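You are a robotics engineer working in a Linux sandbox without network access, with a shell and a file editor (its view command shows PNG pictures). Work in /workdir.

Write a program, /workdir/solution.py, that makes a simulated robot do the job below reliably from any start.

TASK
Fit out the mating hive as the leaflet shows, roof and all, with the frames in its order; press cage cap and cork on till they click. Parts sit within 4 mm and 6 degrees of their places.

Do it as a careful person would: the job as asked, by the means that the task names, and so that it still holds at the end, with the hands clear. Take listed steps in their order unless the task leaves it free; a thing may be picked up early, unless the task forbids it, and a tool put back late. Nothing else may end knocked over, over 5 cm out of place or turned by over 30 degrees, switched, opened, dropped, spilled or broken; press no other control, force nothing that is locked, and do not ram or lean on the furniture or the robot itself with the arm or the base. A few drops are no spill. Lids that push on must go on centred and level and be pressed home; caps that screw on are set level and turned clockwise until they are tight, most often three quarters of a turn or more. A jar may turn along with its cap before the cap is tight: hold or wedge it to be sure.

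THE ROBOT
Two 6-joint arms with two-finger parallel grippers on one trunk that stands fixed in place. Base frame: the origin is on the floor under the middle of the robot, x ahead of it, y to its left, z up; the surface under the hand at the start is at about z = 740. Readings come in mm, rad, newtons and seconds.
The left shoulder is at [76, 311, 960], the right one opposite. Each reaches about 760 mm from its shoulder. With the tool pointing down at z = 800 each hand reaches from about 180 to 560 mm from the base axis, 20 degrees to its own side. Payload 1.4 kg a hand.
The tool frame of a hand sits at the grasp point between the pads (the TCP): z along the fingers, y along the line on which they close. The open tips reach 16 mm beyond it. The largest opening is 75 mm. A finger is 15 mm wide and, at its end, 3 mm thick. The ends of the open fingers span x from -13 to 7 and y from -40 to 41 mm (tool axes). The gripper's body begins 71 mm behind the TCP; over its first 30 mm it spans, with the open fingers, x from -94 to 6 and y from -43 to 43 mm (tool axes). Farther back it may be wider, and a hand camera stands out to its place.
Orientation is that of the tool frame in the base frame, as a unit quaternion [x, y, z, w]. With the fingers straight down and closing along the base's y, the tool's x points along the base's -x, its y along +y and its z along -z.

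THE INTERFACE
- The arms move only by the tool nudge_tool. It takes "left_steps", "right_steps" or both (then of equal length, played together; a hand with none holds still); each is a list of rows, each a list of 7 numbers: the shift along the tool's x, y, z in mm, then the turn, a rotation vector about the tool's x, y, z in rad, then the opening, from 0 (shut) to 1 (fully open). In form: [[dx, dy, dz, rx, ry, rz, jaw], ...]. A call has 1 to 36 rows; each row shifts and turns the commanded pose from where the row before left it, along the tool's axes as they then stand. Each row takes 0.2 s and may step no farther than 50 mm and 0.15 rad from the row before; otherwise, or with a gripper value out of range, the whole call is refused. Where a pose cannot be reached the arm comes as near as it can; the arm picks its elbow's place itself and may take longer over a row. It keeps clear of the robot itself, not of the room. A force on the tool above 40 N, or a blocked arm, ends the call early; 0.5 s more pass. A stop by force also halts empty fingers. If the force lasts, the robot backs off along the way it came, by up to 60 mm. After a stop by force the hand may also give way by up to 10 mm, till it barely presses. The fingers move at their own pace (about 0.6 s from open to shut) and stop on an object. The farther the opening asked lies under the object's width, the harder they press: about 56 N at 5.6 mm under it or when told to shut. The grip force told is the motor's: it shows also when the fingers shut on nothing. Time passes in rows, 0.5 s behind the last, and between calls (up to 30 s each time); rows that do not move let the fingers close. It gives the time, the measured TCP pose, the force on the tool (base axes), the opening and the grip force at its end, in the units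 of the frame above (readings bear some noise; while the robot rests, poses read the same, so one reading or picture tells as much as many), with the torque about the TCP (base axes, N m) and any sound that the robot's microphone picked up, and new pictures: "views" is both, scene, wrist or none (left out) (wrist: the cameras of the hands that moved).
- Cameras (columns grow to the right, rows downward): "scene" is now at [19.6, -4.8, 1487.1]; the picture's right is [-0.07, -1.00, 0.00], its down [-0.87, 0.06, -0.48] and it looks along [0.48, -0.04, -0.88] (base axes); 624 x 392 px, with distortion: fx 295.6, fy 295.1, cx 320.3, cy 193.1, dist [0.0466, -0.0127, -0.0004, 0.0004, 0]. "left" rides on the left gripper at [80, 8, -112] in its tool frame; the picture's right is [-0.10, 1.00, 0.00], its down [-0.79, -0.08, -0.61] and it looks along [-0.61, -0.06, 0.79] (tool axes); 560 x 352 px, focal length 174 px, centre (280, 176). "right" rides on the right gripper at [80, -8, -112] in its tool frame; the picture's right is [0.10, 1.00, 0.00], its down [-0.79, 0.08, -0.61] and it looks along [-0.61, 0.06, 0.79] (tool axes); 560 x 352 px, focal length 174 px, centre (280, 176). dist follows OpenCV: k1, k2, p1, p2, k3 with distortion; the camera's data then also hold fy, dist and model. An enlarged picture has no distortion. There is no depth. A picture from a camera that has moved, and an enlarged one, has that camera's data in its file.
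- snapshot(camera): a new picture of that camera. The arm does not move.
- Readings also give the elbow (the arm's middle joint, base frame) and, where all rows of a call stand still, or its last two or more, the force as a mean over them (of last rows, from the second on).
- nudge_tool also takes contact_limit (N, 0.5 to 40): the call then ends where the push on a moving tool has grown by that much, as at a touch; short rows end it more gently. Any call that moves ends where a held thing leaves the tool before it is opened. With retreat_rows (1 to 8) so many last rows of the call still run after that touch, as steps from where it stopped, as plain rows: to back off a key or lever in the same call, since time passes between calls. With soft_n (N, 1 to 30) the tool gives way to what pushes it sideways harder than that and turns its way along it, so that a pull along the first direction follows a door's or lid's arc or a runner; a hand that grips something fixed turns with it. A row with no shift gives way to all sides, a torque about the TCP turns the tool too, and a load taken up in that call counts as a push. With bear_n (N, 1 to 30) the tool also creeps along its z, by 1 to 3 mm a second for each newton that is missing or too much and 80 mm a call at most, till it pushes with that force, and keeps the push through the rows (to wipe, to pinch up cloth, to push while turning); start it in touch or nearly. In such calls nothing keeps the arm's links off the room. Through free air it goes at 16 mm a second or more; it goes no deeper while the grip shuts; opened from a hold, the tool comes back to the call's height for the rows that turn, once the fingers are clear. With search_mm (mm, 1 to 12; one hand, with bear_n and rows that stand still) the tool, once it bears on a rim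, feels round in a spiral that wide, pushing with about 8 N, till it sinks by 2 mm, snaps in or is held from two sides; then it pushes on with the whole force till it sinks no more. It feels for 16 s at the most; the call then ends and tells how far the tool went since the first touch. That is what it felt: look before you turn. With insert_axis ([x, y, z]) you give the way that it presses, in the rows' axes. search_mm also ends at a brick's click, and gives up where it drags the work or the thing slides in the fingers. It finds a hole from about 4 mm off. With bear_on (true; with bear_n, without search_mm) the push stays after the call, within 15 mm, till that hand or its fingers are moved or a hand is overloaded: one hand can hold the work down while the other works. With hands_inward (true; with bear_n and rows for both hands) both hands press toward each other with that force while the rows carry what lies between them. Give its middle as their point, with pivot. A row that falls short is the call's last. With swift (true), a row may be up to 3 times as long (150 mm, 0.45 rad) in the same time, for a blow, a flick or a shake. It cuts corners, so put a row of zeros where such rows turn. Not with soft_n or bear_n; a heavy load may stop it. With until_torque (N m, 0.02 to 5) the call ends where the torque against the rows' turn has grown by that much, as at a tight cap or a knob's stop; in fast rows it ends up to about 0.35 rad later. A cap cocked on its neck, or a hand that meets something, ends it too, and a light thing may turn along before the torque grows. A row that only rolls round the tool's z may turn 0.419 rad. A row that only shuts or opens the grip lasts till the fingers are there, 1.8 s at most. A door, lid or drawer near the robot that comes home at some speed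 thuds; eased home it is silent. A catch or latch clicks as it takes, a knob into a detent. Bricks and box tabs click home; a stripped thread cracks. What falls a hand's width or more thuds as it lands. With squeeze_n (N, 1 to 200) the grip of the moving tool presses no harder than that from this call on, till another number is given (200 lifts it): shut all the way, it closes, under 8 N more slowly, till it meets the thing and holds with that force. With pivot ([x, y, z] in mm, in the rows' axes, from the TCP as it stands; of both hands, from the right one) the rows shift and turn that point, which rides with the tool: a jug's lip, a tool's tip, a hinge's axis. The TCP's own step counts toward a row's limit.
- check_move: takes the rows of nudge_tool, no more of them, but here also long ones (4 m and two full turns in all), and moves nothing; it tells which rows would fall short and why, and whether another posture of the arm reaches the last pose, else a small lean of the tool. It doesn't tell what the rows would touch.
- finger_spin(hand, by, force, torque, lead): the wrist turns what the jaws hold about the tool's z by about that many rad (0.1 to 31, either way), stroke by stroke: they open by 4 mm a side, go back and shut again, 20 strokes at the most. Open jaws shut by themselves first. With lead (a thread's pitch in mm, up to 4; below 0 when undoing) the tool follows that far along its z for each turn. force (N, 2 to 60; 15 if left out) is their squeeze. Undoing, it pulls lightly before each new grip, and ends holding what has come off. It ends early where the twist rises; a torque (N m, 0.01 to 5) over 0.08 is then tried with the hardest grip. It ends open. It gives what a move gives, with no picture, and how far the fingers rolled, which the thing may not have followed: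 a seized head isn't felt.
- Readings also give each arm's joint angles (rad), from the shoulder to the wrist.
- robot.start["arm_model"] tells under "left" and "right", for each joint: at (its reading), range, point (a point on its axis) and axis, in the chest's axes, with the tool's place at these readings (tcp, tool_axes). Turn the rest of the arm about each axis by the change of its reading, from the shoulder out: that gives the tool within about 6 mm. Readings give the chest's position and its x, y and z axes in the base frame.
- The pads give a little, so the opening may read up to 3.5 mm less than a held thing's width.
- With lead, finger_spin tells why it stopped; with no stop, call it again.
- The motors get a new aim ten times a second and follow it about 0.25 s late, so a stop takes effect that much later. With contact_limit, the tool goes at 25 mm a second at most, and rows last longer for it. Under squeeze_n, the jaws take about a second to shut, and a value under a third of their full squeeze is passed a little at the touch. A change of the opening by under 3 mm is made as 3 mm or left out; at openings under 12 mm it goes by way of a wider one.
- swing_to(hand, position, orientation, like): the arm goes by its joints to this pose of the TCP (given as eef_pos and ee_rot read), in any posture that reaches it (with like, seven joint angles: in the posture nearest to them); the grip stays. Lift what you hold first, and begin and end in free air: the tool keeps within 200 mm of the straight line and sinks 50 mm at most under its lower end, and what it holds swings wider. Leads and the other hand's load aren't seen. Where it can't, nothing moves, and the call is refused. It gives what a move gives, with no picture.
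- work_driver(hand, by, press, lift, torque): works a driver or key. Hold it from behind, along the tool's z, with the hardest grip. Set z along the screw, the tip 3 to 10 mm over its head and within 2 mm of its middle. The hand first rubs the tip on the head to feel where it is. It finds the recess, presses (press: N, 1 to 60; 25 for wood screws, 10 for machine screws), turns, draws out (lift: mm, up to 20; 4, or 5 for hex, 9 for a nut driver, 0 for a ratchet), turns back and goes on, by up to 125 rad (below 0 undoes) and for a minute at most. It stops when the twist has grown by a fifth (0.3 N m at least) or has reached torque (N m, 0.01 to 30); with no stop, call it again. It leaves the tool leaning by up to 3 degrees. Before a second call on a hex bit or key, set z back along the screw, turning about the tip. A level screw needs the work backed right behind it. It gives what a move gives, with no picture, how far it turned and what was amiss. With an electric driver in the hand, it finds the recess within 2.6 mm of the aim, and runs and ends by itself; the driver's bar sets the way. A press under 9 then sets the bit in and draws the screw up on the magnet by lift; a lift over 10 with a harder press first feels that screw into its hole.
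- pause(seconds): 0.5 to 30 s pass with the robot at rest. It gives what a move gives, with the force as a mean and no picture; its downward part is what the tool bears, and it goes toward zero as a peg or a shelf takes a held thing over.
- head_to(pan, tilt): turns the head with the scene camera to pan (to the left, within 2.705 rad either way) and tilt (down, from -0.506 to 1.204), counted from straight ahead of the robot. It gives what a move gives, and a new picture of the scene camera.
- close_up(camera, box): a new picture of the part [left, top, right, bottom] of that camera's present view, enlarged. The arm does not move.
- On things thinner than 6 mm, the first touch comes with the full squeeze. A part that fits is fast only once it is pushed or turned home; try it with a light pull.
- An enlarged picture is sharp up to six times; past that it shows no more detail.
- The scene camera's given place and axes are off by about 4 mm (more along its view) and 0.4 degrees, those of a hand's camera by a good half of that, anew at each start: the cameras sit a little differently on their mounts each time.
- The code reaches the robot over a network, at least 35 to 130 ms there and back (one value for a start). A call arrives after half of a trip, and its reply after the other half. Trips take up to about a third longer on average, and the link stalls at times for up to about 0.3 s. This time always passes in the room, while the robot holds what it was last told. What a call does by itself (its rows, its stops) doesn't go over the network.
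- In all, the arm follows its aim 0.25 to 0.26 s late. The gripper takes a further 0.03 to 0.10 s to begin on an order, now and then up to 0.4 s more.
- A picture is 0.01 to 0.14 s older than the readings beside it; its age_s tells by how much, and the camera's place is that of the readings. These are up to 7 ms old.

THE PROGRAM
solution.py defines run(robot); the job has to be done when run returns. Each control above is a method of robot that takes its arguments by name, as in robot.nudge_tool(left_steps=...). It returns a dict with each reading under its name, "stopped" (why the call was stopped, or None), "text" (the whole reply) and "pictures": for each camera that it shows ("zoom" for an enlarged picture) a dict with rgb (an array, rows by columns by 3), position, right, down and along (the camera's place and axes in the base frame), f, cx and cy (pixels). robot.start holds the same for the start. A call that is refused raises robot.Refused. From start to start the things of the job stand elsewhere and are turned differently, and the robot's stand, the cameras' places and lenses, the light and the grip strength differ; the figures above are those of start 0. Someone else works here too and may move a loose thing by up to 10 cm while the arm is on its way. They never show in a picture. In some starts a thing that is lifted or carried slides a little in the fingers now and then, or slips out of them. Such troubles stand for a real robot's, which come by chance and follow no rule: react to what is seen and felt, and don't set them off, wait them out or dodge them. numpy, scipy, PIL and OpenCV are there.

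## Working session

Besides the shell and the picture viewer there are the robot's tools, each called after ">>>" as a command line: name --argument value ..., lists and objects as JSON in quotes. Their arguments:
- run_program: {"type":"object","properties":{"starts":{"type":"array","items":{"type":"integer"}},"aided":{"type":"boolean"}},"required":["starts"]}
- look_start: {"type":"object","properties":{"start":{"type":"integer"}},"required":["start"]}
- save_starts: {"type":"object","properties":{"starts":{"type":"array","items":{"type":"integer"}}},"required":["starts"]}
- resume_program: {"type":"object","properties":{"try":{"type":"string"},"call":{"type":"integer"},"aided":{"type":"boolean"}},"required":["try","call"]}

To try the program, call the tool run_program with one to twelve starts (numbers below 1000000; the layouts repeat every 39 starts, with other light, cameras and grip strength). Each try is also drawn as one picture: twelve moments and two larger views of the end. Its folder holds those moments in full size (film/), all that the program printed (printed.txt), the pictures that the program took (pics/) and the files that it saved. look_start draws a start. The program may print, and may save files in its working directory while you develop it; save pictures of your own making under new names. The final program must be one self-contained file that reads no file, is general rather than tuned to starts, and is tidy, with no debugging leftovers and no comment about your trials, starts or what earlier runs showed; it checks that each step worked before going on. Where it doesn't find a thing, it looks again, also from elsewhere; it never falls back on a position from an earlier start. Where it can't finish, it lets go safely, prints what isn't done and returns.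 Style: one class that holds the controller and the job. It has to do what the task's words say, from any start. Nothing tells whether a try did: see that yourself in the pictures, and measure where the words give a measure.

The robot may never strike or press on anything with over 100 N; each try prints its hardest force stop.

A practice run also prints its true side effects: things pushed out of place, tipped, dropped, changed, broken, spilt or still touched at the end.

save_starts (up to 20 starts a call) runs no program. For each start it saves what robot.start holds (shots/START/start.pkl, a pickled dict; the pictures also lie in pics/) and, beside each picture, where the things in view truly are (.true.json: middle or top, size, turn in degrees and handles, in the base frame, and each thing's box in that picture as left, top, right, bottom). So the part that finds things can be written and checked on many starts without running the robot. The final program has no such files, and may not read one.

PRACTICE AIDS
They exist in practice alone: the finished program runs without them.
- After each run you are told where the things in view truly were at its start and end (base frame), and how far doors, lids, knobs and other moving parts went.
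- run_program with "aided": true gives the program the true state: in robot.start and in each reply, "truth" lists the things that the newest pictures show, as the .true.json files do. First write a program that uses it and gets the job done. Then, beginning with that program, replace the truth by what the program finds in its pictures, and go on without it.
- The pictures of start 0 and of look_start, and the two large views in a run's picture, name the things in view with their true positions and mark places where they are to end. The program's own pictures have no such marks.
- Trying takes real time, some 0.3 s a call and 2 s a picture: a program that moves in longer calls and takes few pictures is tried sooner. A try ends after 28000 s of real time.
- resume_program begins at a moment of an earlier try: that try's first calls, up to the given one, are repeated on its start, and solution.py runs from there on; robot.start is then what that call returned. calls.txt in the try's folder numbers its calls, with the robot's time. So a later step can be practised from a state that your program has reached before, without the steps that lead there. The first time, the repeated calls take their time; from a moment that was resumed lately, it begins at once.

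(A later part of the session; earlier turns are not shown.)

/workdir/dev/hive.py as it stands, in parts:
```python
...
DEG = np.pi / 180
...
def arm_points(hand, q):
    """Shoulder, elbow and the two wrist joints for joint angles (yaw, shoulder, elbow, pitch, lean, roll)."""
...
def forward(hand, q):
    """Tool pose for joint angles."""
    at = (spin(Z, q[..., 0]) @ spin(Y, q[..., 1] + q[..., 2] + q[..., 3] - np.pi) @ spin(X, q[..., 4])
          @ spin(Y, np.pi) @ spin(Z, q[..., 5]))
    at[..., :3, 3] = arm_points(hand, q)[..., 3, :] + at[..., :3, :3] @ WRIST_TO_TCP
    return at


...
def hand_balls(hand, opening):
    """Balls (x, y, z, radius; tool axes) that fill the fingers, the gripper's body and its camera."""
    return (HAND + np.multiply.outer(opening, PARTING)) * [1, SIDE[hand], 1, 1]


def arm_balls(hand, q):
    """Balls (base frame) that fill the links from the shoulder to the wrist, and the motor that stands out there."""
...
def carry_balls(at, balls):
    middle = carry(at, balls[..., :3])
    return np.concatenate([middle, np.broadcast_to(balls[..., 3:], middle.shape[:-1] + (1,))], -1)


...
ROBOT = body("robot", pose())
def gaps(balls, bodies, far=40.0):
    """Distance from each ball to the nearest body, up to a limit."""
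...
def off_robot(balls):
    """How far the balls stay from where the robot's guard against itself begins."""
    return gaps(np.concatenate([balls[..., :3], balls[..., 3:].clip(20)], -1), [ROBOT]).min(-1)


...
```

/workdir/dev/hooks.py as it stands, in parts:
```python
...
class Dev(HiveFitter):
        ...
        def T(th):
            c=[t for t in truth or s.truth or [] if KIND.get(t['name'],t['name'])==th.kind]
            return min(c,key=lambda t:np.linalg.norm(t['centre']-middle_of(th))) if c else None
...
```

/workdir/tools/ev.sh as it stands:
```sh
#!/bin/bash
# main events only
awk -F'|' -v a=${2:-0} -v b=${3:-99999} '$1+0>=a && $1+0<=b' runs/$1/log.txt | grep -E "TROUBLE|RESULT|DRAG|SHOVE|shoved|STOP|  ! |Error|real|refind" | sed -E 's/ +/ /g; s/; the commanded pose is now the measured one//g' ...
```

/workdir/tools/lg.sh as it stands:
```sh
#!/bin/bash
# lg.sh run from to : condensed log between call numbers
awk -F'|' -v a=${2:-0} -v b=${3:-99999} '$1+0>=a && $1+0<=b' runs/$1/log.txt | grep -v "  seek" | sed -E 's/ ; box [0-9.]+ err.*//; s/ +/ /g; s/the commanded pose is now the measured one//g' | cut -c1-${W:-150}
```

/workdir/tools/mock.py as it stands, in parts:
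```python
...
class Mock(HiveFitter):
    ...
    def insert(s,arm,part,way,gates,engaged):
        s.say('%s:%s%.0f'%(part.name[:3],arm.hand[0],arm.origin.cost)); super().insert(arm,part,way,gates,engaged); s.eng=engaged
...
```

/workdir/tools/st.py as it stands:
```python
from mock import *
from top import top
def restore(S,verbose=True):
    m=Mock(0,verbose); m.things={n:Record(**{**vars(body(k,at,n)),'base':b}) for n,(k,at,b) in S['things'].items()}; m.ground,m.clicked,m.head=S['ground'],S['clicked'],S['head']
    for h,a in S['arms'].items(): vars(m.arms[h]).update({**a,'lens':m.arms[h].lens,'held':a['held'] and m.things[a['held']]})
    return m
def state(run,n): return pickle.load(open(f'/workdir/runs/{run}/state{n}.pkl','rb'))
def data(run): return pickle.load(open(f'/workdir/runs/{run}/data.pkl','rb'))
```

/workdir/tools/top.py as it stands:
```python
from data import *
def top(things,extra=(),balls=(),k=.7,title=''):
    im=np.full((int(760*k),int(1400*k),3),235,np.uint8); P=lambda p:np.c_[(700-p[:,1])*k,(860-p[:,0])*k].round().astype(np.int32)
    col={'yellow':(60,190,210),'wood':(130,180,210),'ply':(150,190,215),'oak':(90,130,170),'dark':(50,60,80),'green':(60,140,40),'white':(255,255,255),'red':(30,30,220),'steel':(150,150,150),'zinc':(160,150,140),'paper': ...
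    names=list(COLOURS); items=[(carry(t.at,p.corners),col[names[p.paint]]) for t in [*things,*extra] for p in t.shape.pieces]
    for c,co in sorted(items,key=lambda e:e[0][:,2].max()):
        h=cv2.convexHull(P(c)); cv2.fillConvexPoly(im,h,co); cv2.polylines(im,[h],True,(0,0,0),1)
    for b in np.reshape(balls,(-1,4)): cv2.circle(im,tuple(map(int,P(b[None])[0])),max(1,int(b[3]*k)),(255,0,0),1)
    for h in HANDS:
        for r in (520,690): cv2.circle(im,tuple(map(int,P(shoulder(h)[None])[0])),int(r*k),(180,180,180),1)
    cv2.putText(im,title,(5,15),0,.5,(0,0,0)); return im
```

View /tmp/m.png

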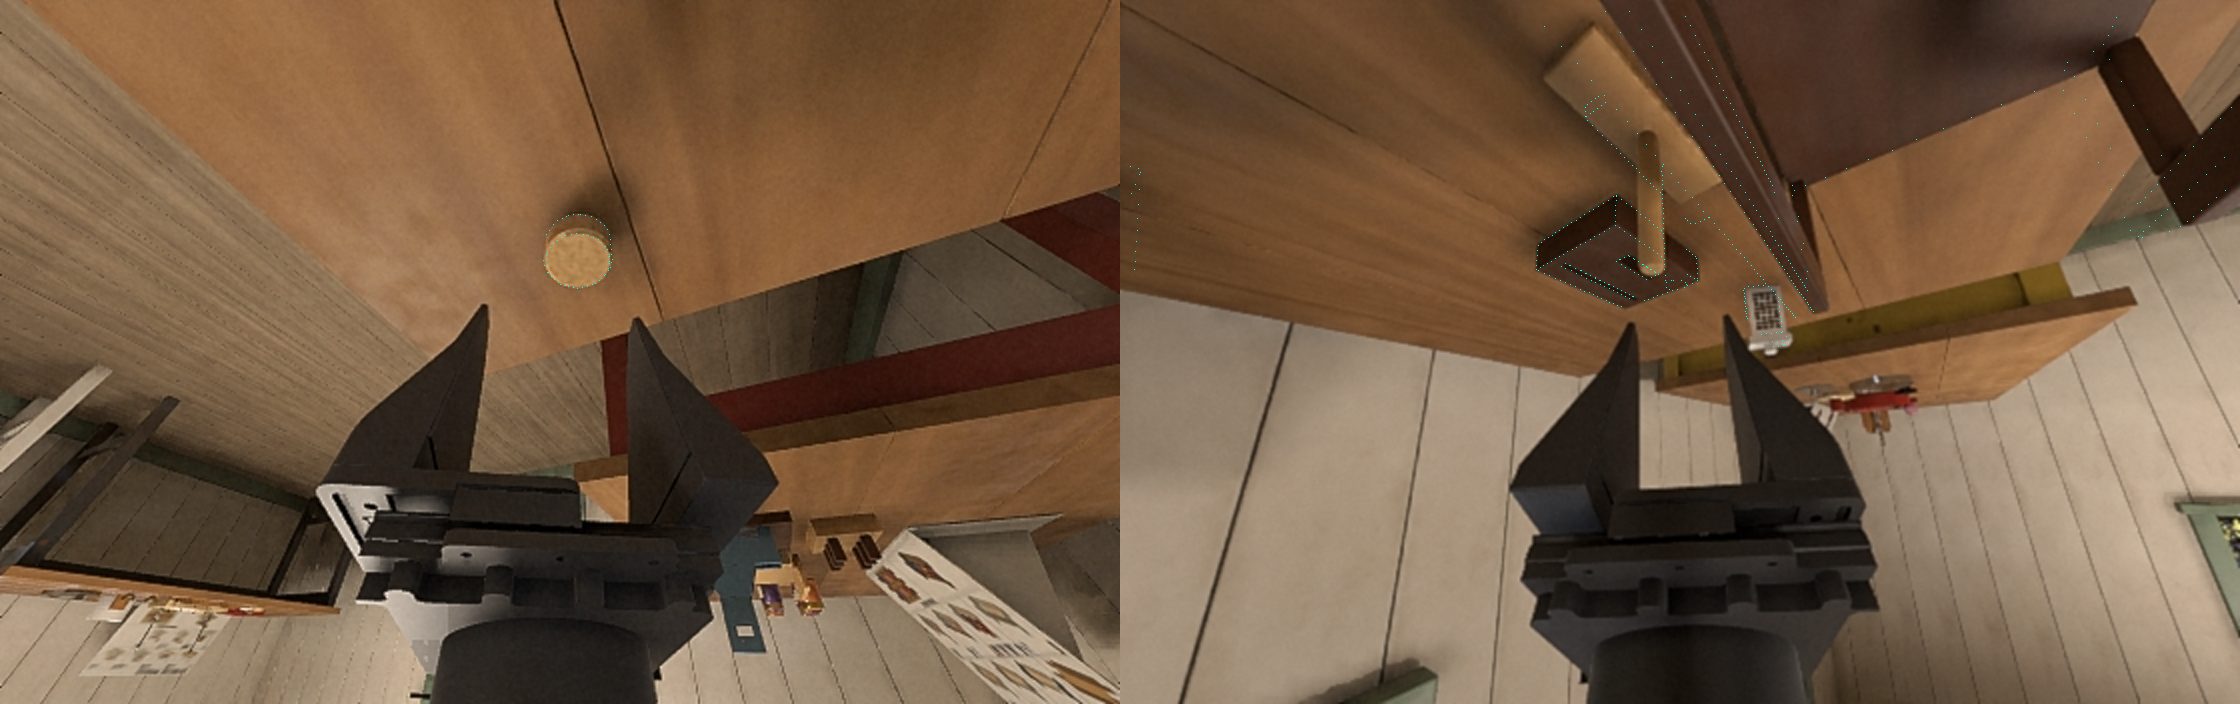

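```bash
cd /workdir; for k in 0 4; do echo == $k; W=120 tools/ev.sh 030_start$k | grep -v "RESULT.*True" | head -44; done
```

```text
== 0
37|166 STOP cork [510 -280 740]
60|216 SHOVE landing board left bearing [-15 -37 0] [0]
73|269 refind landing board 0.50 [0 0 0 0 0 0] err[-1.7 2.8 0]
73|269 shoved [-15 -38 0] [0]
73|269 SHOVE guard left [22 -27 0] [29]
76|300 refind guard 0.53 [0 -2 0 0 0 0] err[-2.9 3.7 1.3] tilt 60/60
84|313 shoved [23 -26 0] [21]
84|313 DRAG box [-80 -20 0 0 0 -60]
98|341 STOP feeder [390 540 740]
122|382 SHOVE landing board left [5 10 0] [16]
133|405 refind landing board 0.51 [0 0 0 0 0 0] err[-2.1 2.1 0]
133|405 shoved [0 3 0] [1]
133|405 SHOVE landing board left bearing [-18 8 0] [0]
144|424 refind landing board 0.39 [0 0 0 0 0 0] err[-1.9 2.4 0]
144|424 shoved [-28 11 0] [-1]
144|424 STOP landing board [510 580 740]
248|570 RESULT landing board False [-0.6 -4.4 0.1] [0 0 0.3]
252|584 refind landing board 0.21 [0 0 0 0 0 0] rel[-0.2 -0.7 -0.1] tilt 2/1 TRUE[-1 -83.9 6.5] y0
252|584 TROUBLE the landing board is gone
288|781 refind landing board 0.18 [0 0 0 0 0 0] rel[0.7 -1.4 -0.1] tilt 2/1 TRUE[-1 -83.9 6.5] y0
288|781 TROUBLE the landing board is gone
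368|1080 STOP guard [310 349 744]
382|1114 ! nudge_tool None ["left hand out of reach, approached as far as the arm can: row 6 (row 6: the arm would meet 
383|1114 TROUBLE the left arm was short of its aim
404|1142 STOP guard [310 349 744]
418|1174 ! nudge_tool None ["left hand out of reach, approached as far as the arm can: row 5 (row 5: the arm would meet 
419|1175 TROUBLE the left arm was short of its aim
443|1204 STOP guard [310 349 744]
456|1234 ! nudge_tool None ["left hand out of reach, approached as far as the arm can: row 35 (row 35: the arm would mee
457|1235 TROUBLE the left arm was short of its aim
482|1266 STOP guard [310 349 744]
493|1294 ! nudge_tool None ["left hand out of reach, approached as far as the arm can: row 36 (row 36: the arm would mee
494|1294 TROUBLE the left arm was short of its aim
518|1324 STOP guard [310 349 744]
533|1357 ! nudge_tool None ["left hand out of reach, approached as far as the arm can: row 1 (row 1: the arm would meet 
534|1358 TROUBLE the left arm was short of its aim
552|1385 ! nudge_tool None ['the left forearm leant on something, up to 4 N']
561|1391 STOP guard [310 349 744]
576|1422 ! nudge_tool None ["left hand out of reach, approached as far as the arm can: row 1 (row 1: the arm would meet 
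577|1423 TROUBLE the left arm was short of its aim
604|1456 STOP guard [310 349 744]
621|1491 ! nudge_tool None ["left hand out of reach, approached as far as the arm can: row 2 (row 2: the arm would meet 
622|1492 TROUBLE the left arm was short of its aim
649|1524 STOP guard [310 349 744]
== 4
23|61 STOP feeder [470 460 740]
46|131 STOP cap [470 -240 740]
70|169 STOP cork [450 100 740]
99|216 SHOVE landing board left [12 8 0] [-15]
111|268 shoved [8 13 0] [-8]
111|268 STOP cage [450 20 740]
134|326 STOP cork [550 380 740]
156|358 refind cork 0.02 [0 0 0 0 0 0] err[-3 1.9 0]
156|358 STOP cage [550 300 740]
178|395 SHOVE guard left bearing [-75 27 0] [0]
189|431 shoved [-95 16 0] [5]
189|431 SHOVE guard left bearing [-7 19 0] [0]
200|454 refind guard 0.72 [-24 28 0 0 0 -3] err[-4.3 1 1.2] tilt 60/60
200|454 shoved [-22 48 0] [-10]
200|454 SHOVE guard left bearing [-37 -15 0] [0]
209|479 shoved [-47 -11 0] [1]
209|479 DRAG box [-140 60 0 0 0 168]
224|521 DRAG box [-20 40 0 0 0 60]
236|546 SHOVE landing board left [6 11 0] [-17]
248|572 shoved [11 16 0] [-10]
292|640 RESULT landing board False [-0.6 -2.8 0.1] [0 0 -0.2]
312|670 SHOVE guard left [-20 18 0] [8]
322|701 shoved [-21 21 0] [4]
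322|701 STOP feeder [690 200 740]
349|751 SHOVE guard left [-12 -27 0] [40]
358|770 shoved [-6 -24 0] [46]
358|770 STOP guard [465 473 744]
400|832 ! nudge_tool stopped in row 20 (left hand): the held thing left the tool ['stopped in row 20 (left hand): the he
401|833 TROUBLE the left arm was stopped in row 20 (left hand): the held thing left the tool
413|843 refind cage 0.01 [0 0 0 0 0 0] err[-29.8 -52.4 17.5] tilt 87/0
416|858 DRAG rack [-35 -2 0 0 0 0]
431|907 DRAG box [-60 0 0 0 0 36]
449|952 TROUBLE no hand can bring the guard to its place
464|987 TROUBLE no hand can bring the guard to its place
476|1024 TROUBLE no hand can bring the guard to its place
483|1024 TROUBLE no hand can bring the guard to its place
490|1024 TROUBLE no hand can bring the guard to its place
497|1024 TROUBLE no hand can bring the guard to its place
504|1024 TROUBLE no hand can bring the guard to its place
504|1024 real 1917 cpu 485
```

```bash
cd /workdir; grep "arm would" runs/030_start0/log.txt | head -2 | cut -c1-500; W=140 tools/lg.sh 030_start0 366 384; W=150 tools/lg.sh 030_start0 232 254;  W=150 tools/lg.sh 030_start4 358 414; cd tools; python3 lk.py 1.0 030_start0:248,251
```

```text
382|1114    ! nudge_tool None ["left hand out of reach, approached as far as the arm can: row 6 (row 6: the arm would meet the robot's body; short by 6.0 mm and 0.017 rad)"]
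418|1174    ! nudge_tool None ["left hand out of reach, approached as far as the arm can: row 5 (row 5: the arm would meet the robot's body; short by 11.0 mm and 0.017 rad)"]
368|1080 look l [-5 3.5 -0.2] 0.51 landi 0.51 rel[0.4 -0.5 -0.1] tilt 2/1 TRUE[-0.8 -80.3 6.5] y0
368|1080 RESULT landing board True [-0.6 0 0] [0 0 0.1]
368|1080 STOP guard [310 349 744]
368|1080 PINCH guard left cost 17.2 open [30 30] tool [40 -2 59] z [8 -4 -4] at [779 327 746]
370|1089 look l [3.5 -10 4] 0.71 guard 0.51 err[-2.1 2.6 1.3] tilt 60/60
372|1091 look l [0.8 2.1 2.3] 0.61 guard 0.59 err[-2.4 1.2 1.3] tilt 60/60
374|1093 settle 5.1>1.1/2
378|1101 settle 3.2>1.1/2
379|1102 opening 2.9
382|1114 ! nudge_tool None ["left hand out of reach, approached as far as the arm can: row 6 (row 6: the arm would meet the robot's body; sh
383|1114 TROUBLE the left arm was short of its aim
234|545 settle 4.4>2.5/5
242|565 feed 3.4 [-3.5 1.7 -0.9 0 0.1 0] [-5 4 2]
243|566 press [2.4 -2.3 1.7 -0.2 -0.3 -0.1] [-6 6 0] 
248|570 look l [-1.9 1.2 -0.6] 0.53 landi 0.56 rel[0.4 -1.3 -0.1] tilt 2/1 TRUE[-1 -83.9 6.5] y0
248|570 RESULT landing board False [-0.6 -4.4 0.1] [0 0 0.3]
248|570 PINCH landing board right cost 3.8 open [40 40] tool [0 -30 32] z [0 0 -10] at [382 55 759]
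251|584 look r [11.9 -8.1 0.6] 0.58 landi 0.00 rel[-0.2 -0.7 -0.1] tilt 2/1 TRUE[-1 -83.9 6.5] y0
252|584 refind landing board 0.21 [0 0 0 0 0 0] rel[-0.2 -0.7 -0.1] tilt 2/1 TRUE[-1 -83.9 6.5] y0
252|584 opening 40.0
252|584 TROUBLE the landing board is gone
358|770 look l [0 0 -2] 0.73 guard 0.73 err[-4.2 2.1 1.1] tilt 60/60
358|770 shoved [-6 -24 0] [46]
358|770 STOP guard [465 473 744]
358|770 PINCH guard left cost 9.4 open [30 30] tool [32 -2 39] z [6 -7 -4] at [575 439 746]
360|776 look l [2.2 0.5 0.9] 0.50 guard 0.49 err[-4.8 3.1 1.1] tilt 60/60
363|780 settle 5.6>0.7/2
364|780 look l [-1.1 1.5 -0.9] 0.52 guard 0.54 err[-7.1 3.9 1.1] tilt 60/60
366|782 settle 2.6>1.0/2
371|790 settle 5.5>1.9/3
372|791 opening 3.0
375|796 look l [0.1 2.2 0.3] grip[0 0 0 0 0 0] 0.43 guard 0.46 err[-15.3 9.9 7.6] tilt 60/60
376|798 settle 8.7>1.2/1
383|806 feed 6.9 [3.4 -0.2 7.2 0.5 -1.6 -0.7] [-1 -2 4]
387|810 look l [0.7 0.2 -1] 0.45 guard 0.50 err[-15.5 2.3 1.3] tilt 60/60
387|810 PINCH guard left cost 8.5 open [30 13] tool [35 -2 61] z [6 -6 -5] at [455 491 746]
389|814 look l [-0.6 1.3 -0.7] 0.55 guard 0.58 err[-12.6 3.8 1.3] tilt 60/60
391|817 settle 5.1>1.3/1
392|817 look l [0.3 0.5 0.7] 0.56 guard 0.67 err[-9.6 3.7 1.3] tilt 60/60
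393|818 settle 2.6>1.5/1
397|824 settle 4.3>1.3/2
398|825 opening 3.0
399|827 show
400|832 ! nudge_tool stopped in row 20 (left hand): the held thing left the tool;  ['stopped in row 20 (left hand): the held thing left the tool; ']
401|833 TROUBLE the left arm was stopped in row 20 (left hand): the held thing left the tool; 
406|843 SURVEY
413|843 refind cage 0.01 [0 0 0 0 0 0] err[-29.8 -52.4 17.5] tilt 87/0
```

View /workdir/runs/030_start4/film.png

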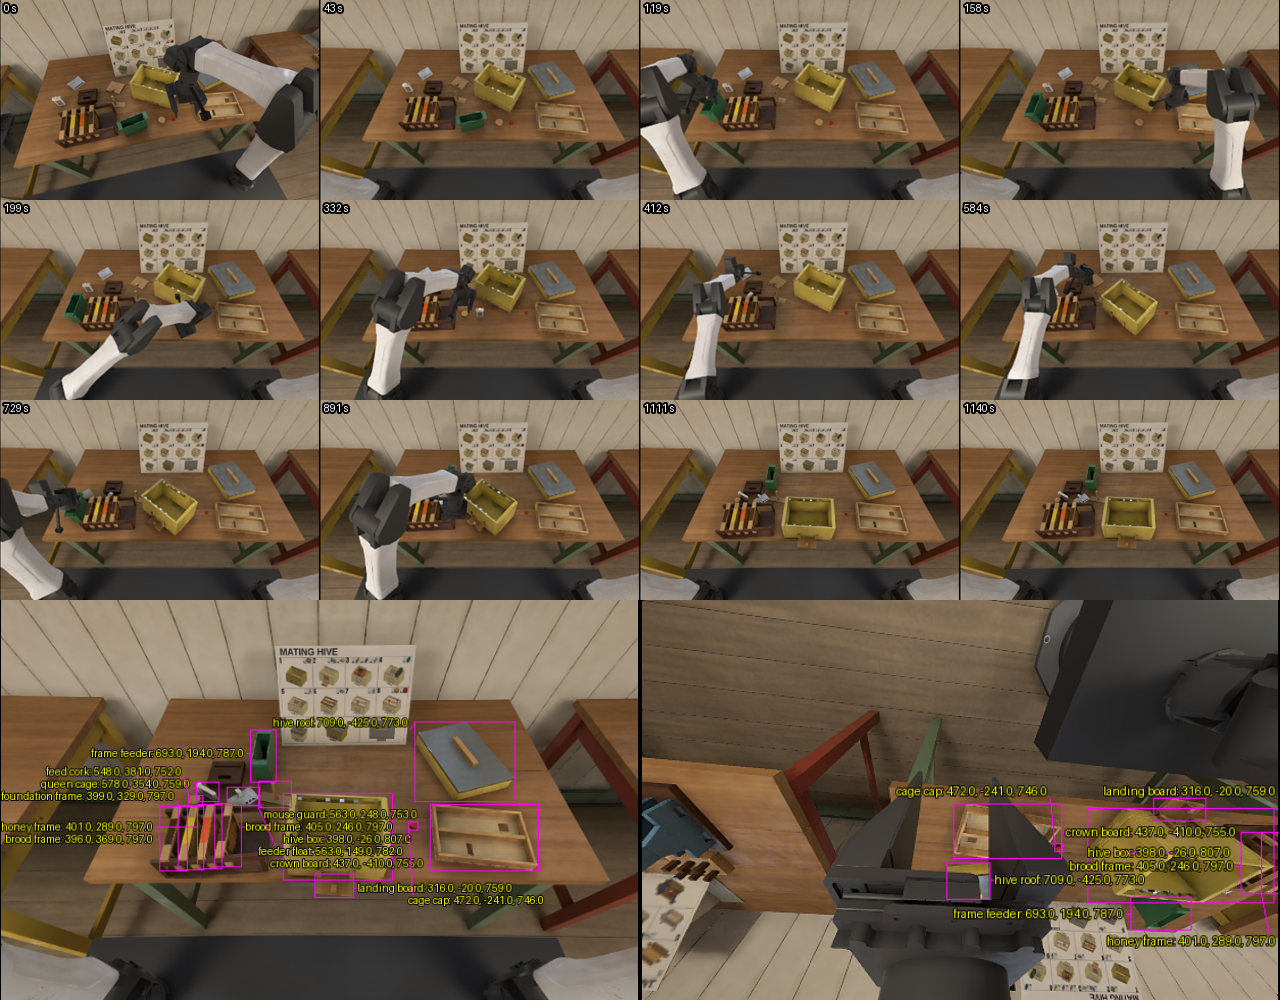

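```bash
cd /workdir; for k in 5 9; do echo == $k; W=120 tools/ev.sh 030_start$k | grep -v "RESULT.*True" | grep -v "no hand can bring the landing" | head -40; done; grep "landi.*TRUE" runs/030_start5/log.txt | sed -E 's/ +/ /g' | awk 'NR%3==0' | tail -8 | cut -c1-170
```

```text
== 5
23|56 STOP feeder [390 -280 740]
47|130 STOP float [450 460 740]
71|174 SHOVE guard left [0 18 0] [28]
80|216 refind guard 0.44 [0 0 0 0 0 0] err[5.1 -4.6 1.3] tilt 60/60
80|216 shoved [-4 10 0] [16]
80|216 STOP cage [410 -40 740]
106|265 STOP cage [550 -340 740]
134|316 SHOVE guard left [4 -47 0] [13]
138|331 refind guard 0.39 [0 0 0 0 0 0] err[4.8 -4.2 1.3] tilt 60/60
145|343 shoved [1 -39 0] [20]
145|343 SHOVE guard left [5 -35 0] [25]
148|352 refind guard 0.32 [0 0 0 0 0 0] err[4.8 -4.3 1.3] tilt 60/60
156|364 shoved [5 -31 0] [24]
156|364 DRAG box [-180 100 0 0 0 -96]
177|412 STOP feeder [570 -220 740]
203|455 STOP landing board [570 480 740]
233|501 STOP landing board [450 -180 740]
295|600 DRAG rack [-35 -2 0 0 0 0]
314|640 DRAG box [-20 -20 0 0 0 96]
321|669 refind box 0.32 [0 0 0 0 0 0] err[4.2 -5.9 0.5]
331|694 STOP guard [550 109 744]
519|907 TROUBLE the foundation frame doesn't go in
748|1167 STOP feeder [410 -240 740]
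983|1460 ! nudge_tool None ['heard: snap']
1035|1520 ! nudge_tool None ['heard: snap']
1042|1529 SHOVE roof right [-17 -56 0] [20]
1051|1574 refind roof 0.18 [0 0 0 0 0 0] err[-3.1 6.2 0]
1051|1574 shoved [-14 -44 0] [14]
1051|1574 SHOVE roof right [-42 -62 0] [15]
1060|1594 refind roof 0.29 [0 0 0 0 0 0] err[-14.8 -8.9 0]
1060|1594 shoved [-17 -30 0] [2]
1060|1594 SHOVE roof right bearing [-60 -3 0] [0]
1070|1616 shoved [2 -2 0] [1]
1070|1616 SHOVE roof right bearing [-47 -37 0] [0]
1079|1632 shoved [-2 -2 0] [0]
1079|1632 SHOVE roof right bearing [-59 10 0] [0]
1089|1651 refind roof 0.48 [0 0 0 0 0 0] err[-4.3 -11.6 0]
1089|1651 shoved [0 1 0] [0]
1089|1651 SHOVE roof right [16 -51 0] [19]
1099|1671 shoved [14 -53 0] [14]
== 9
23|67 STOP cork [350 -460 740]
24|109 ! edge_away False
24|109 TROUBLE the right arm finds no way
31|109 STOP cork [350 -460 740]
31|109 ! edge_away False
31|109 TROUBLE the right arm finds no way
38|109 STOP cork [350 -460 740]
38|109 ! edge_away False
38|109 TROUBLE the right arm finds no way
45|109 STOP cork [350 -460 740]
48|144 refind cork 0.48 [1 0 0 0 0 6] err[-6.2 -1.5 0]
49|148 ! nudge_tool stopped in row 15 (right hand): the force on the tool passed its limit at 40 N (the readings are fro
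50|149 TROUBLE the right arm was stopped in row 15 (right hand): the force on the tool passed its limit at 40 N (the rea
62|161 STOP roof [550 -420 740]
86|204 STOP crown board [270 -460 740]
112|254 STOP cap [530 -260 740]
138|304 DRAG box [-20 0 0 0 0 -60]
154|342 STOP feeder [330 580 740]
175|383 STOP landing board [510 280 740]
575|868 STOP float [470 240 740]
710|1039 TROUBLE no hand can bring the cork to its place
1010|2220 real 3541 cpu 962
295|600 look r [-2.8 0 -1.1] 0.47 landi 0.46 rel[-1 0.4 -0.1] tilt 2/1 TRUE[0 -80.9 6.5] y0
1238|1859 seek landing b 0.52 rel[4.3 -0.2 -5.5] tilt 3/0 TRUE[-2 -100.5 5.5] y-5
1256|1908 seek landing b 0.51 rel[-2.1 1 -5.5] tilt 3/0 TRUE[-2 -100.5 5.5] y-5
1274|1973 seek ?landing b 0.43 rel[5.6 -2.3 -5.5] tilt 3/0 TRUE[-2 -100.5 5.5] y-5
1293|2064 seek ?landing b 0.48 rel[-4.6 0.5 -5.5] tilt 3/0 TRUE[-2 -100.5 5.5] y-5
1312|2143 seek ?landing b 0.45 rel[5.9 0.2 -5.5] tilt 3/0 TRUE[-2 -100.5 5.5] y-5
1330|2208 seek ?landing b 0.43 rel[3.1 1.4 -5.5] tilt 3/0 TRUE[-2 -100.5 5.5] y-5
1348|2272 seek ?landing b 0.41 rel[-6.2 1.6 -5.5] tilt 3/0 TRUE[-2 -100.5 5.5] y-5
```

```bash
cd /workdir/tools; export OMP_NUM_THREADS=1; cat > /tmp/d1.py <<'E'
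import sys; sys.path.insert(0,'/workdir/tools')
from st import *
import lk
D=data('030_start0')
for k,c,A,t in D['log']:
    if k in (382,418,456,493,533,552,576):
        q=A['left'][1]; T=forward('left',q); hb=carry_balls(T,hand_balls('left',3)); ab=arm_balls('left',q)
        print(k,(q/DEG).round(),T[:3,3].round(),'z',T[:3,2].round(1),'hand %.0f'%off_robot(hb),'links',np.array([off_robot(b[None]) for b in ab]).round(), hb[gaps(hb,[ROBOT],99.).argmin()].round())
        print('   ',arm_points('left',q).round().tolist())
E
python3 /tmp/d1.py; python3 lk.py 1.0 030_start0:248,251
```

```text
382 [ 59.  40. 119.  54. -61.  54.] [276. 414. 811.] z [ 0.6 -0.7 -0.4] hand 33 links [-22.  31.  40.  40.  40.  40.  40.  40.  40.  40.  40.  40.] [140. 452. 830.  18.]
    [[70.0, 317.0, 960.0], [157.0, 464.0, 1161.0], [229.0, 586.0, 952.0], [208.0, 551.0, 890.0]]
418 [ 63.  31. 122.  52. -69.  48.] [289. 436. 861.] z [ 0.8 -0.6 -0.3] hand 14 links [-14.  40.  40.  40.  40.  40.  40.  40.  40.  40.  40.  40.] [148. 449. 863.  18.]
    [[69.0, 318.0, 960.0], [130.0, 438.0, 1187.0], [204.0, 586.0, 997.0], [190.0, 558.0, 930.0]]
456 [ 56.  38. 119.  50. -58.  47.] [286. 412. 809.] z [ 0.6 -0.7 -0.5] hand 29 links [-20.  33.  40.  40.  40.  40.  40.  40.  40.  40.  40.  40.] [153. 452. 837.  18.]
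    [[71.0, 317.0, 960.0], [163.0, 452.0, 1167.0], [246.0, 575.0, 964.0], [227.0, 547.0, 898.0]]
493 [ 62.  39. 121.  49. -66.  53.] [284. 428. 814.] z [ 0.7 -0.6 -0.4] hand 39 links [-21.  33.  40.  40.  40.  40.  40.  40.  40.  40.  40.  40.] [145. 452. 821.  18.]
    [[69.0, 318.0, 960.0], [149.0, 465.0, 1164.0], [215.0, 588.0, 953.0], [198.0, 556.0, 889.0]]
533 [ 67.  32. 128.  41. -65.  54.] [267. 439. 817.] z [ 0.8 -0.5 -0.4] hand 29 links [-15.  40.  40.  40.  40.  40.  40.  40.  40.  40.  40.  40.] [218. 459. 872.  14.]
    [[68.0, 318.0, 960.0], [124.0, 447.0, 1184.0], [179.0, 575.0, 973.0], [168.0, 550.0, 905.0]]
552 [ 13.  69.  73. -31. -29. -61.] [712. 331. 800.] z [ 0.9 -0.3 -0.3] hand 40 links [-30.  31.  40.  40.  40.  40.  40.  40.  40.  40.  40.  40.] [723. 324. 792.   2.]
    [[80.0, 304.0, 960.0], [320.0, 359.0, 1053.0], [512.0, 403.0, 895.0], [579.0, 418.0, 867.0]]
576 [ 60.  40. 118.  56. -60.  56.] [272. 418. 812.] z [ 0.6 -0.7 -0.4] hand 35 links [-22.  31.  40.  40.  40.  40.  40.  40.  40.  40.  40.  40.] [137. 456. 832.  18.]
    [[70.0, 317.0, 960.0], [155.0, 466.0, 1161.0], [227.0, 591.0, 954.0], [206.0, 555.0, 893.0]]
```

View /tmp/m.png

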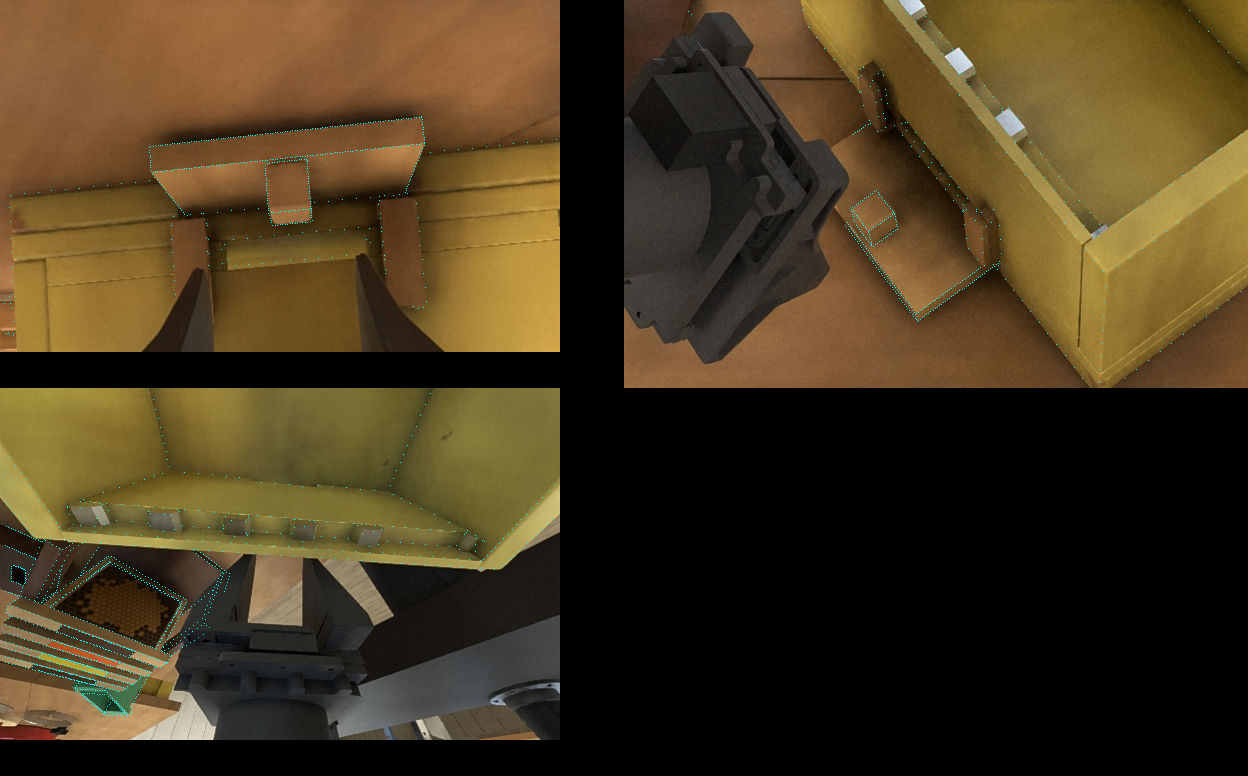

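```bash
cd /workdir; wc -l src/*.py; cat src/10_geometry.py src/20_arm.py
```

```text
    96 src/10_geometry.py
    91 src/20_arm.py
   193 src/30_shapes.py
    58 src/35_steps.py
   261 src/40_fit.py
   320 src/50_find.py
   318 src/60_plan.py
   302 src/62_slide.py
   149 src/68_control.py
   174 src/70_robot.py
   168 src/72_look.py
   120 src/73_survey.py
   147 src/75_handle.py
    41 src/77_slide.py
   219 src/78_job.py
    66 src/79_run.py
  2723 total
"""Fits out a mating hive with two arms.

Every part is known by its shape. The cameras find the shapes, a planner picks grasps and paths
that keep clear of them, and each step is checked in pictures before the next one begins.
Lengths are in mm, angles in rad, poses are 4x4 matrices (often stacked).
"""
from functools import cache, partial
from heapq import heappop, heappush
from itertools import product
from types import SimpleNamespace as Record

import cv2
import numpy as np
from scipy.linalg import expm
from scipy.sparse import csr_matrix
from scipy.sparse.csgraph import dijkstra
from scipy.spatial import ConvexHull
from scipy.spatial.transform import Rotation

X, Y, Z = np.eye(3)
DEG = np.pi / 180
TABLE = 740.0


# ---------------------------------------------------------------- poses

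def pose(place=(0, 0, 0), turn=(0, 0, 0)):
    """Pose from a position and a rotation vector."""
    place, turn = np.broadcast_arrays(np.asarray(place, float), np.asarray(turn, float))
    out = np.zeros(place.shape[:-1] + (4, 4))
    out[..., :3, :3] = Rotation.from_rotvec(turn.reshape(-1, 3).copy()).as_matrix().reshape(place.shape + (3,))
    out[..., :3, 3] = place
    out[..., 3, 3] = 1
    return out


def spin(axis, angle):
    return pose(turn=np.multiply.outer(angle, axis))


def frame_of(place, y_axis, z_axis):
    """Pose from its position and two of its axes."""
    z_axis = unit(z_axis)
    x_axis = unit(np.cross(y_axis, z_axis))
    out = pose(place)
    out[:3, :3] = np.c_[x_axis, np.cross(z_axis, x_axis), z_axis]
    return out


def unit(vector):
    return vector / (np.linalg.norm(vector, axis=-1, keepdims=True) + 1e-12)


def inverse(at):
    return np.linalg.inv(at)


def carry(at, points):
    """Points given in a frame, as seen from outside it."""
    return np.asarray(points) @ np.swapaxes(at[..., :3, :3], -1, -2) + (
        at[..., None, :3, 3] if np.ndim(points) > 1 else at[..., :3, 3])


def turn_of(at):
    return Rotation.from_matrix(at[..., :3, :3]).as_rotvec()


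def heading(at):
    return np.arctan2(at[..., 1, 0], at[..., 0, 0])


def wrap(angle):
    return (angle + np.pi) % (2 * np.pi) - np.pi


def between(start, end, share):
    """Poses part of the way from one pose to another."""
    share = np.asarray(share)[..., None]
    out = start @ pose(turn=share * turn_of(inverse(start) @ end))
    out[..., :3, 3] = start[:3, 3] + share * (end[:3, 3] - start[:3, 3])
    return out


def freedoms(at, spreads):
    """Twists (base axes, as columns) for shifts along and turns about a frame's axes, each of its spread."""
    axes = at[:3, :3]
    twists = np.block([[axes, np.cross(at[:3, 3], axes.T).T], [np.zeros((3, 3)), axes]]) * spreads
    return twists[:, np.asarray(spreads) > 0]


def motion(twist):
    rate = np.zeros((4, 4))
    rate[:3, :3], rate[:3, 3] = np.cross(twist[3:], np.eye(3)).T, twist[:3]
    return expm(rate)


# ---------------------------------------------------------------- the arms

SIDE = {"left": 1, "right": -1}
OTHER = {"left": "right", "right": "left"}
UPPER_ARM, FOREARM, WRIST_LINK, ELBOW_CRANK = 264.0, 252.25, 74.0, 0.24
WRIST_TO_TCP = np.array([44, 0, 166.3])
JOINT_LOW = np.array([-2.5, -1.536, 0.035, -1.536, -1.536, -2.059])
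JOINT_HIGH = np.array([2.5, 2.059, 3.054, 1.536, 1.536, 2.059])
FULL_OPENING = 75.0


def shoulder(hand):
    return np.array([60, 300 * SIDE[hand], 960.0])


def arm_points(hand, q):
    """Shoulder, elbow and the two wrist joints for joint angles (yaw, shoulder, elbow, pitch, lean, roll)."""
    upper = np.pi / 2 - q[..., 1]
    slopes = np.stack([0 * upper, upper, upper + ELBOW_CRANK - q[..., 2], upper - q[..., 2] - q[..., 3]], -1)
    lengths = np.array([20, UPPER_ARM, FOREARM, WRIST_LINK])
    out, up = np.cumsum(lengths * np.cos(slopes), -1), np.cumsum(lengths * np.sin(slopes), -1)
    return shoulder(hand) + np.stack([out * np.cos(q[..., :1]), out * np.sin(q[..., :1]), up], -1)


def forward(hand, q):
    """Tool pose for joint angles."""
    at = (spin(Z, q[..., 0]) @ spin(Y, q[..., 1] + q[..., 2] + q[..., 3] - np.pi) @ spin(X, q[..., 4])
          @ spin(Y, np.pi) @ spin(Z, q[..., 5]))
    at[..., :3, 3] = arm_points(hand, q)[..., 3, :] + at[..., :3, :3] @ WRIST_TO_TCP
    return at


def solve(hand, at):
    """Joint angles for a tool pose, and the room (rad) they leave to the nearest limit; below 0 if out of reach."""
    axes = at[..., :3, :3]
    wrist = at[..., :3, 3] - axes @ WRIST_TO_TCP - shoulder(hand)
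    yaw = np.arctan2(wrist[..., 1], wrist[..., 0])
    cos, sin = np.cos(yaw)[..., None], np.sin(yaw)[..., None]
    ahead, aside = cos * axes[..., 0, :] + sin * axes[..., 1, :], cos * axes[..., 1, :] - sin * axes[..., 0, :]
    slope = np.arctan2(axes[..., 2, 2], ahead[..., 2])
    out = np.hypot(wrist[..., 0], wrist[..., 1]) - 20 - WRIST_LINK * np.cos(slope)
    up = wrist[..., 2] - WRIST_LINK * np.sin(slope)
    stretch = (out ** 2 + up ** 2 - UPPER_ARM ** 2 - FOREARM ** 2) / (2 * UPPER_ARM * FOREARM)
    bend = np.arccos(stretch.clip(-1, 1))
    upper = np.arctan2(up, out) + np.arctan2(FOREARM * np.sin(bend), UPPER_ARM + FOREARM * np.cos(bend))
    q = np.stack([yaw, np.pi / 2 - upper, bend + ELBOW_CRANK, wrap(upper - bend - ELBOW_CRANK - slope),
                  np.arcsin(aside[..., 2].clip(-1, 1)), np.arctan2(aside[..., 0], aside[..., 1])], -1)
    return q, np.minimum(np.minimum(q - JOINT_LOW, JOINT_HIGH - q).min(-1), 1.2 * (1 - stretch))


def joint_twists(hand, q):
    """The twist (base axes, as columns) that each joint gives the tool."""
    at, (base, elbow, pitch, wrist) = forward(hand, q), arm_points(hand, q)
    aside = np.array([-np.sin(q[0]), np.cos(q[0]), 0])
    axes = np.array([Z, aside, aside, aside, np.cross(aside, unit(pitch - wrist)), at[:3, 2]])
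    return np.c_[np.cross([shoulder(hand), base, elbow, pitch, wrist, wrist], axes), axes].T


FINGER = [(x, z, radius) for z, radius, xs in (
    (14.5, 1.5, (4.5, 0, -4.5)), (7, 2, (4, -4, -13)), (-1, 2.7, (3.5, -5, -14, -22)), (-10, 4.2, (2, -9, -20, -30)),
    (-21, 6.8, (0, -13, -26, -39)), (-33, 9.5, (-3, -20, -37, -54)), (-48, 12, (-5, -24, -44, -64, -84))) for x in xs]
HAND = np.array([(x, side * radius, z, radius) for x, z, radius in FINGER for side in (1, -1)]
                + [(x, y, -69, 14) for x in (-6, -31, -57, -82) for y in (-30, 0, 30)]
                + [(-44, 0, z, 32) for z in (-100, -135, -166)] + [(x, 0, -117, 9) for x in (0, 20, 40, 60)]
                + [(-82, 0, -92, 16), (81, 8, -116, 18)], float)
PARTING = np.outer(np.r_[[0.5, -0.5] * len(FINGER), np.zeros(len(HAND) - 2 * len(FINGER))], [0, 1, 0, 0])


def hand_balls(hand, opening):
    """Balls (x, y, z, radius; tool axes) that fill the fingers, the gripper's body and its camera."""
    return (HAND + np.multiply.outer(opening, PARTING)) * [1, SIDE[hand], 1, 1]


def arm_balls(hand, q):
    """Balls (base frame) that fill the links from the shoulder to the wrist, and the motor that stands out there."""
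    points = arm_points(hand, q)
    aside = np.stack([-np.sin(q[..., 0]), np.cos(q[..., 0]), 0 * q[..., 0]], -1)
    motor = points[..., 3, :] + 68 * np.cross(aside, unit(points[..., 2, :] - points[..., 3, :]))
    points = np.concatenate([points, motor[..., None, :]], -2)
    along = [(0, 0.3, 42), (0, 0.55, 42), (0, 0.8, 42), (0, 1, 48), (1, 0.2, 45), (1, 0.4, 42), (1, 0.6, 40),
             (1, 0.8, 38), (1, 1, 42), (2, 0.6, 38), (3, 0.5, 36), (3, 1, 38)]
    link, share, radius = (np.array(column) for column in zip(*along))
    middle = points[..., link, :] + share[:, None] * (points[..., link + 1, :] - points[..., link, :])
    return np.concatenate([middle, np.broadcast_to(radius[:, None], middle.shape[:-1] + (1,))], -1)


def carry_balls(at, balls):
    middle = carry(at, balls[..., :3])
    return np.concatenate([middle, np.broadcast_to(balls[..., 3:], middle.shape[:-1] + (1,))], -1)
```

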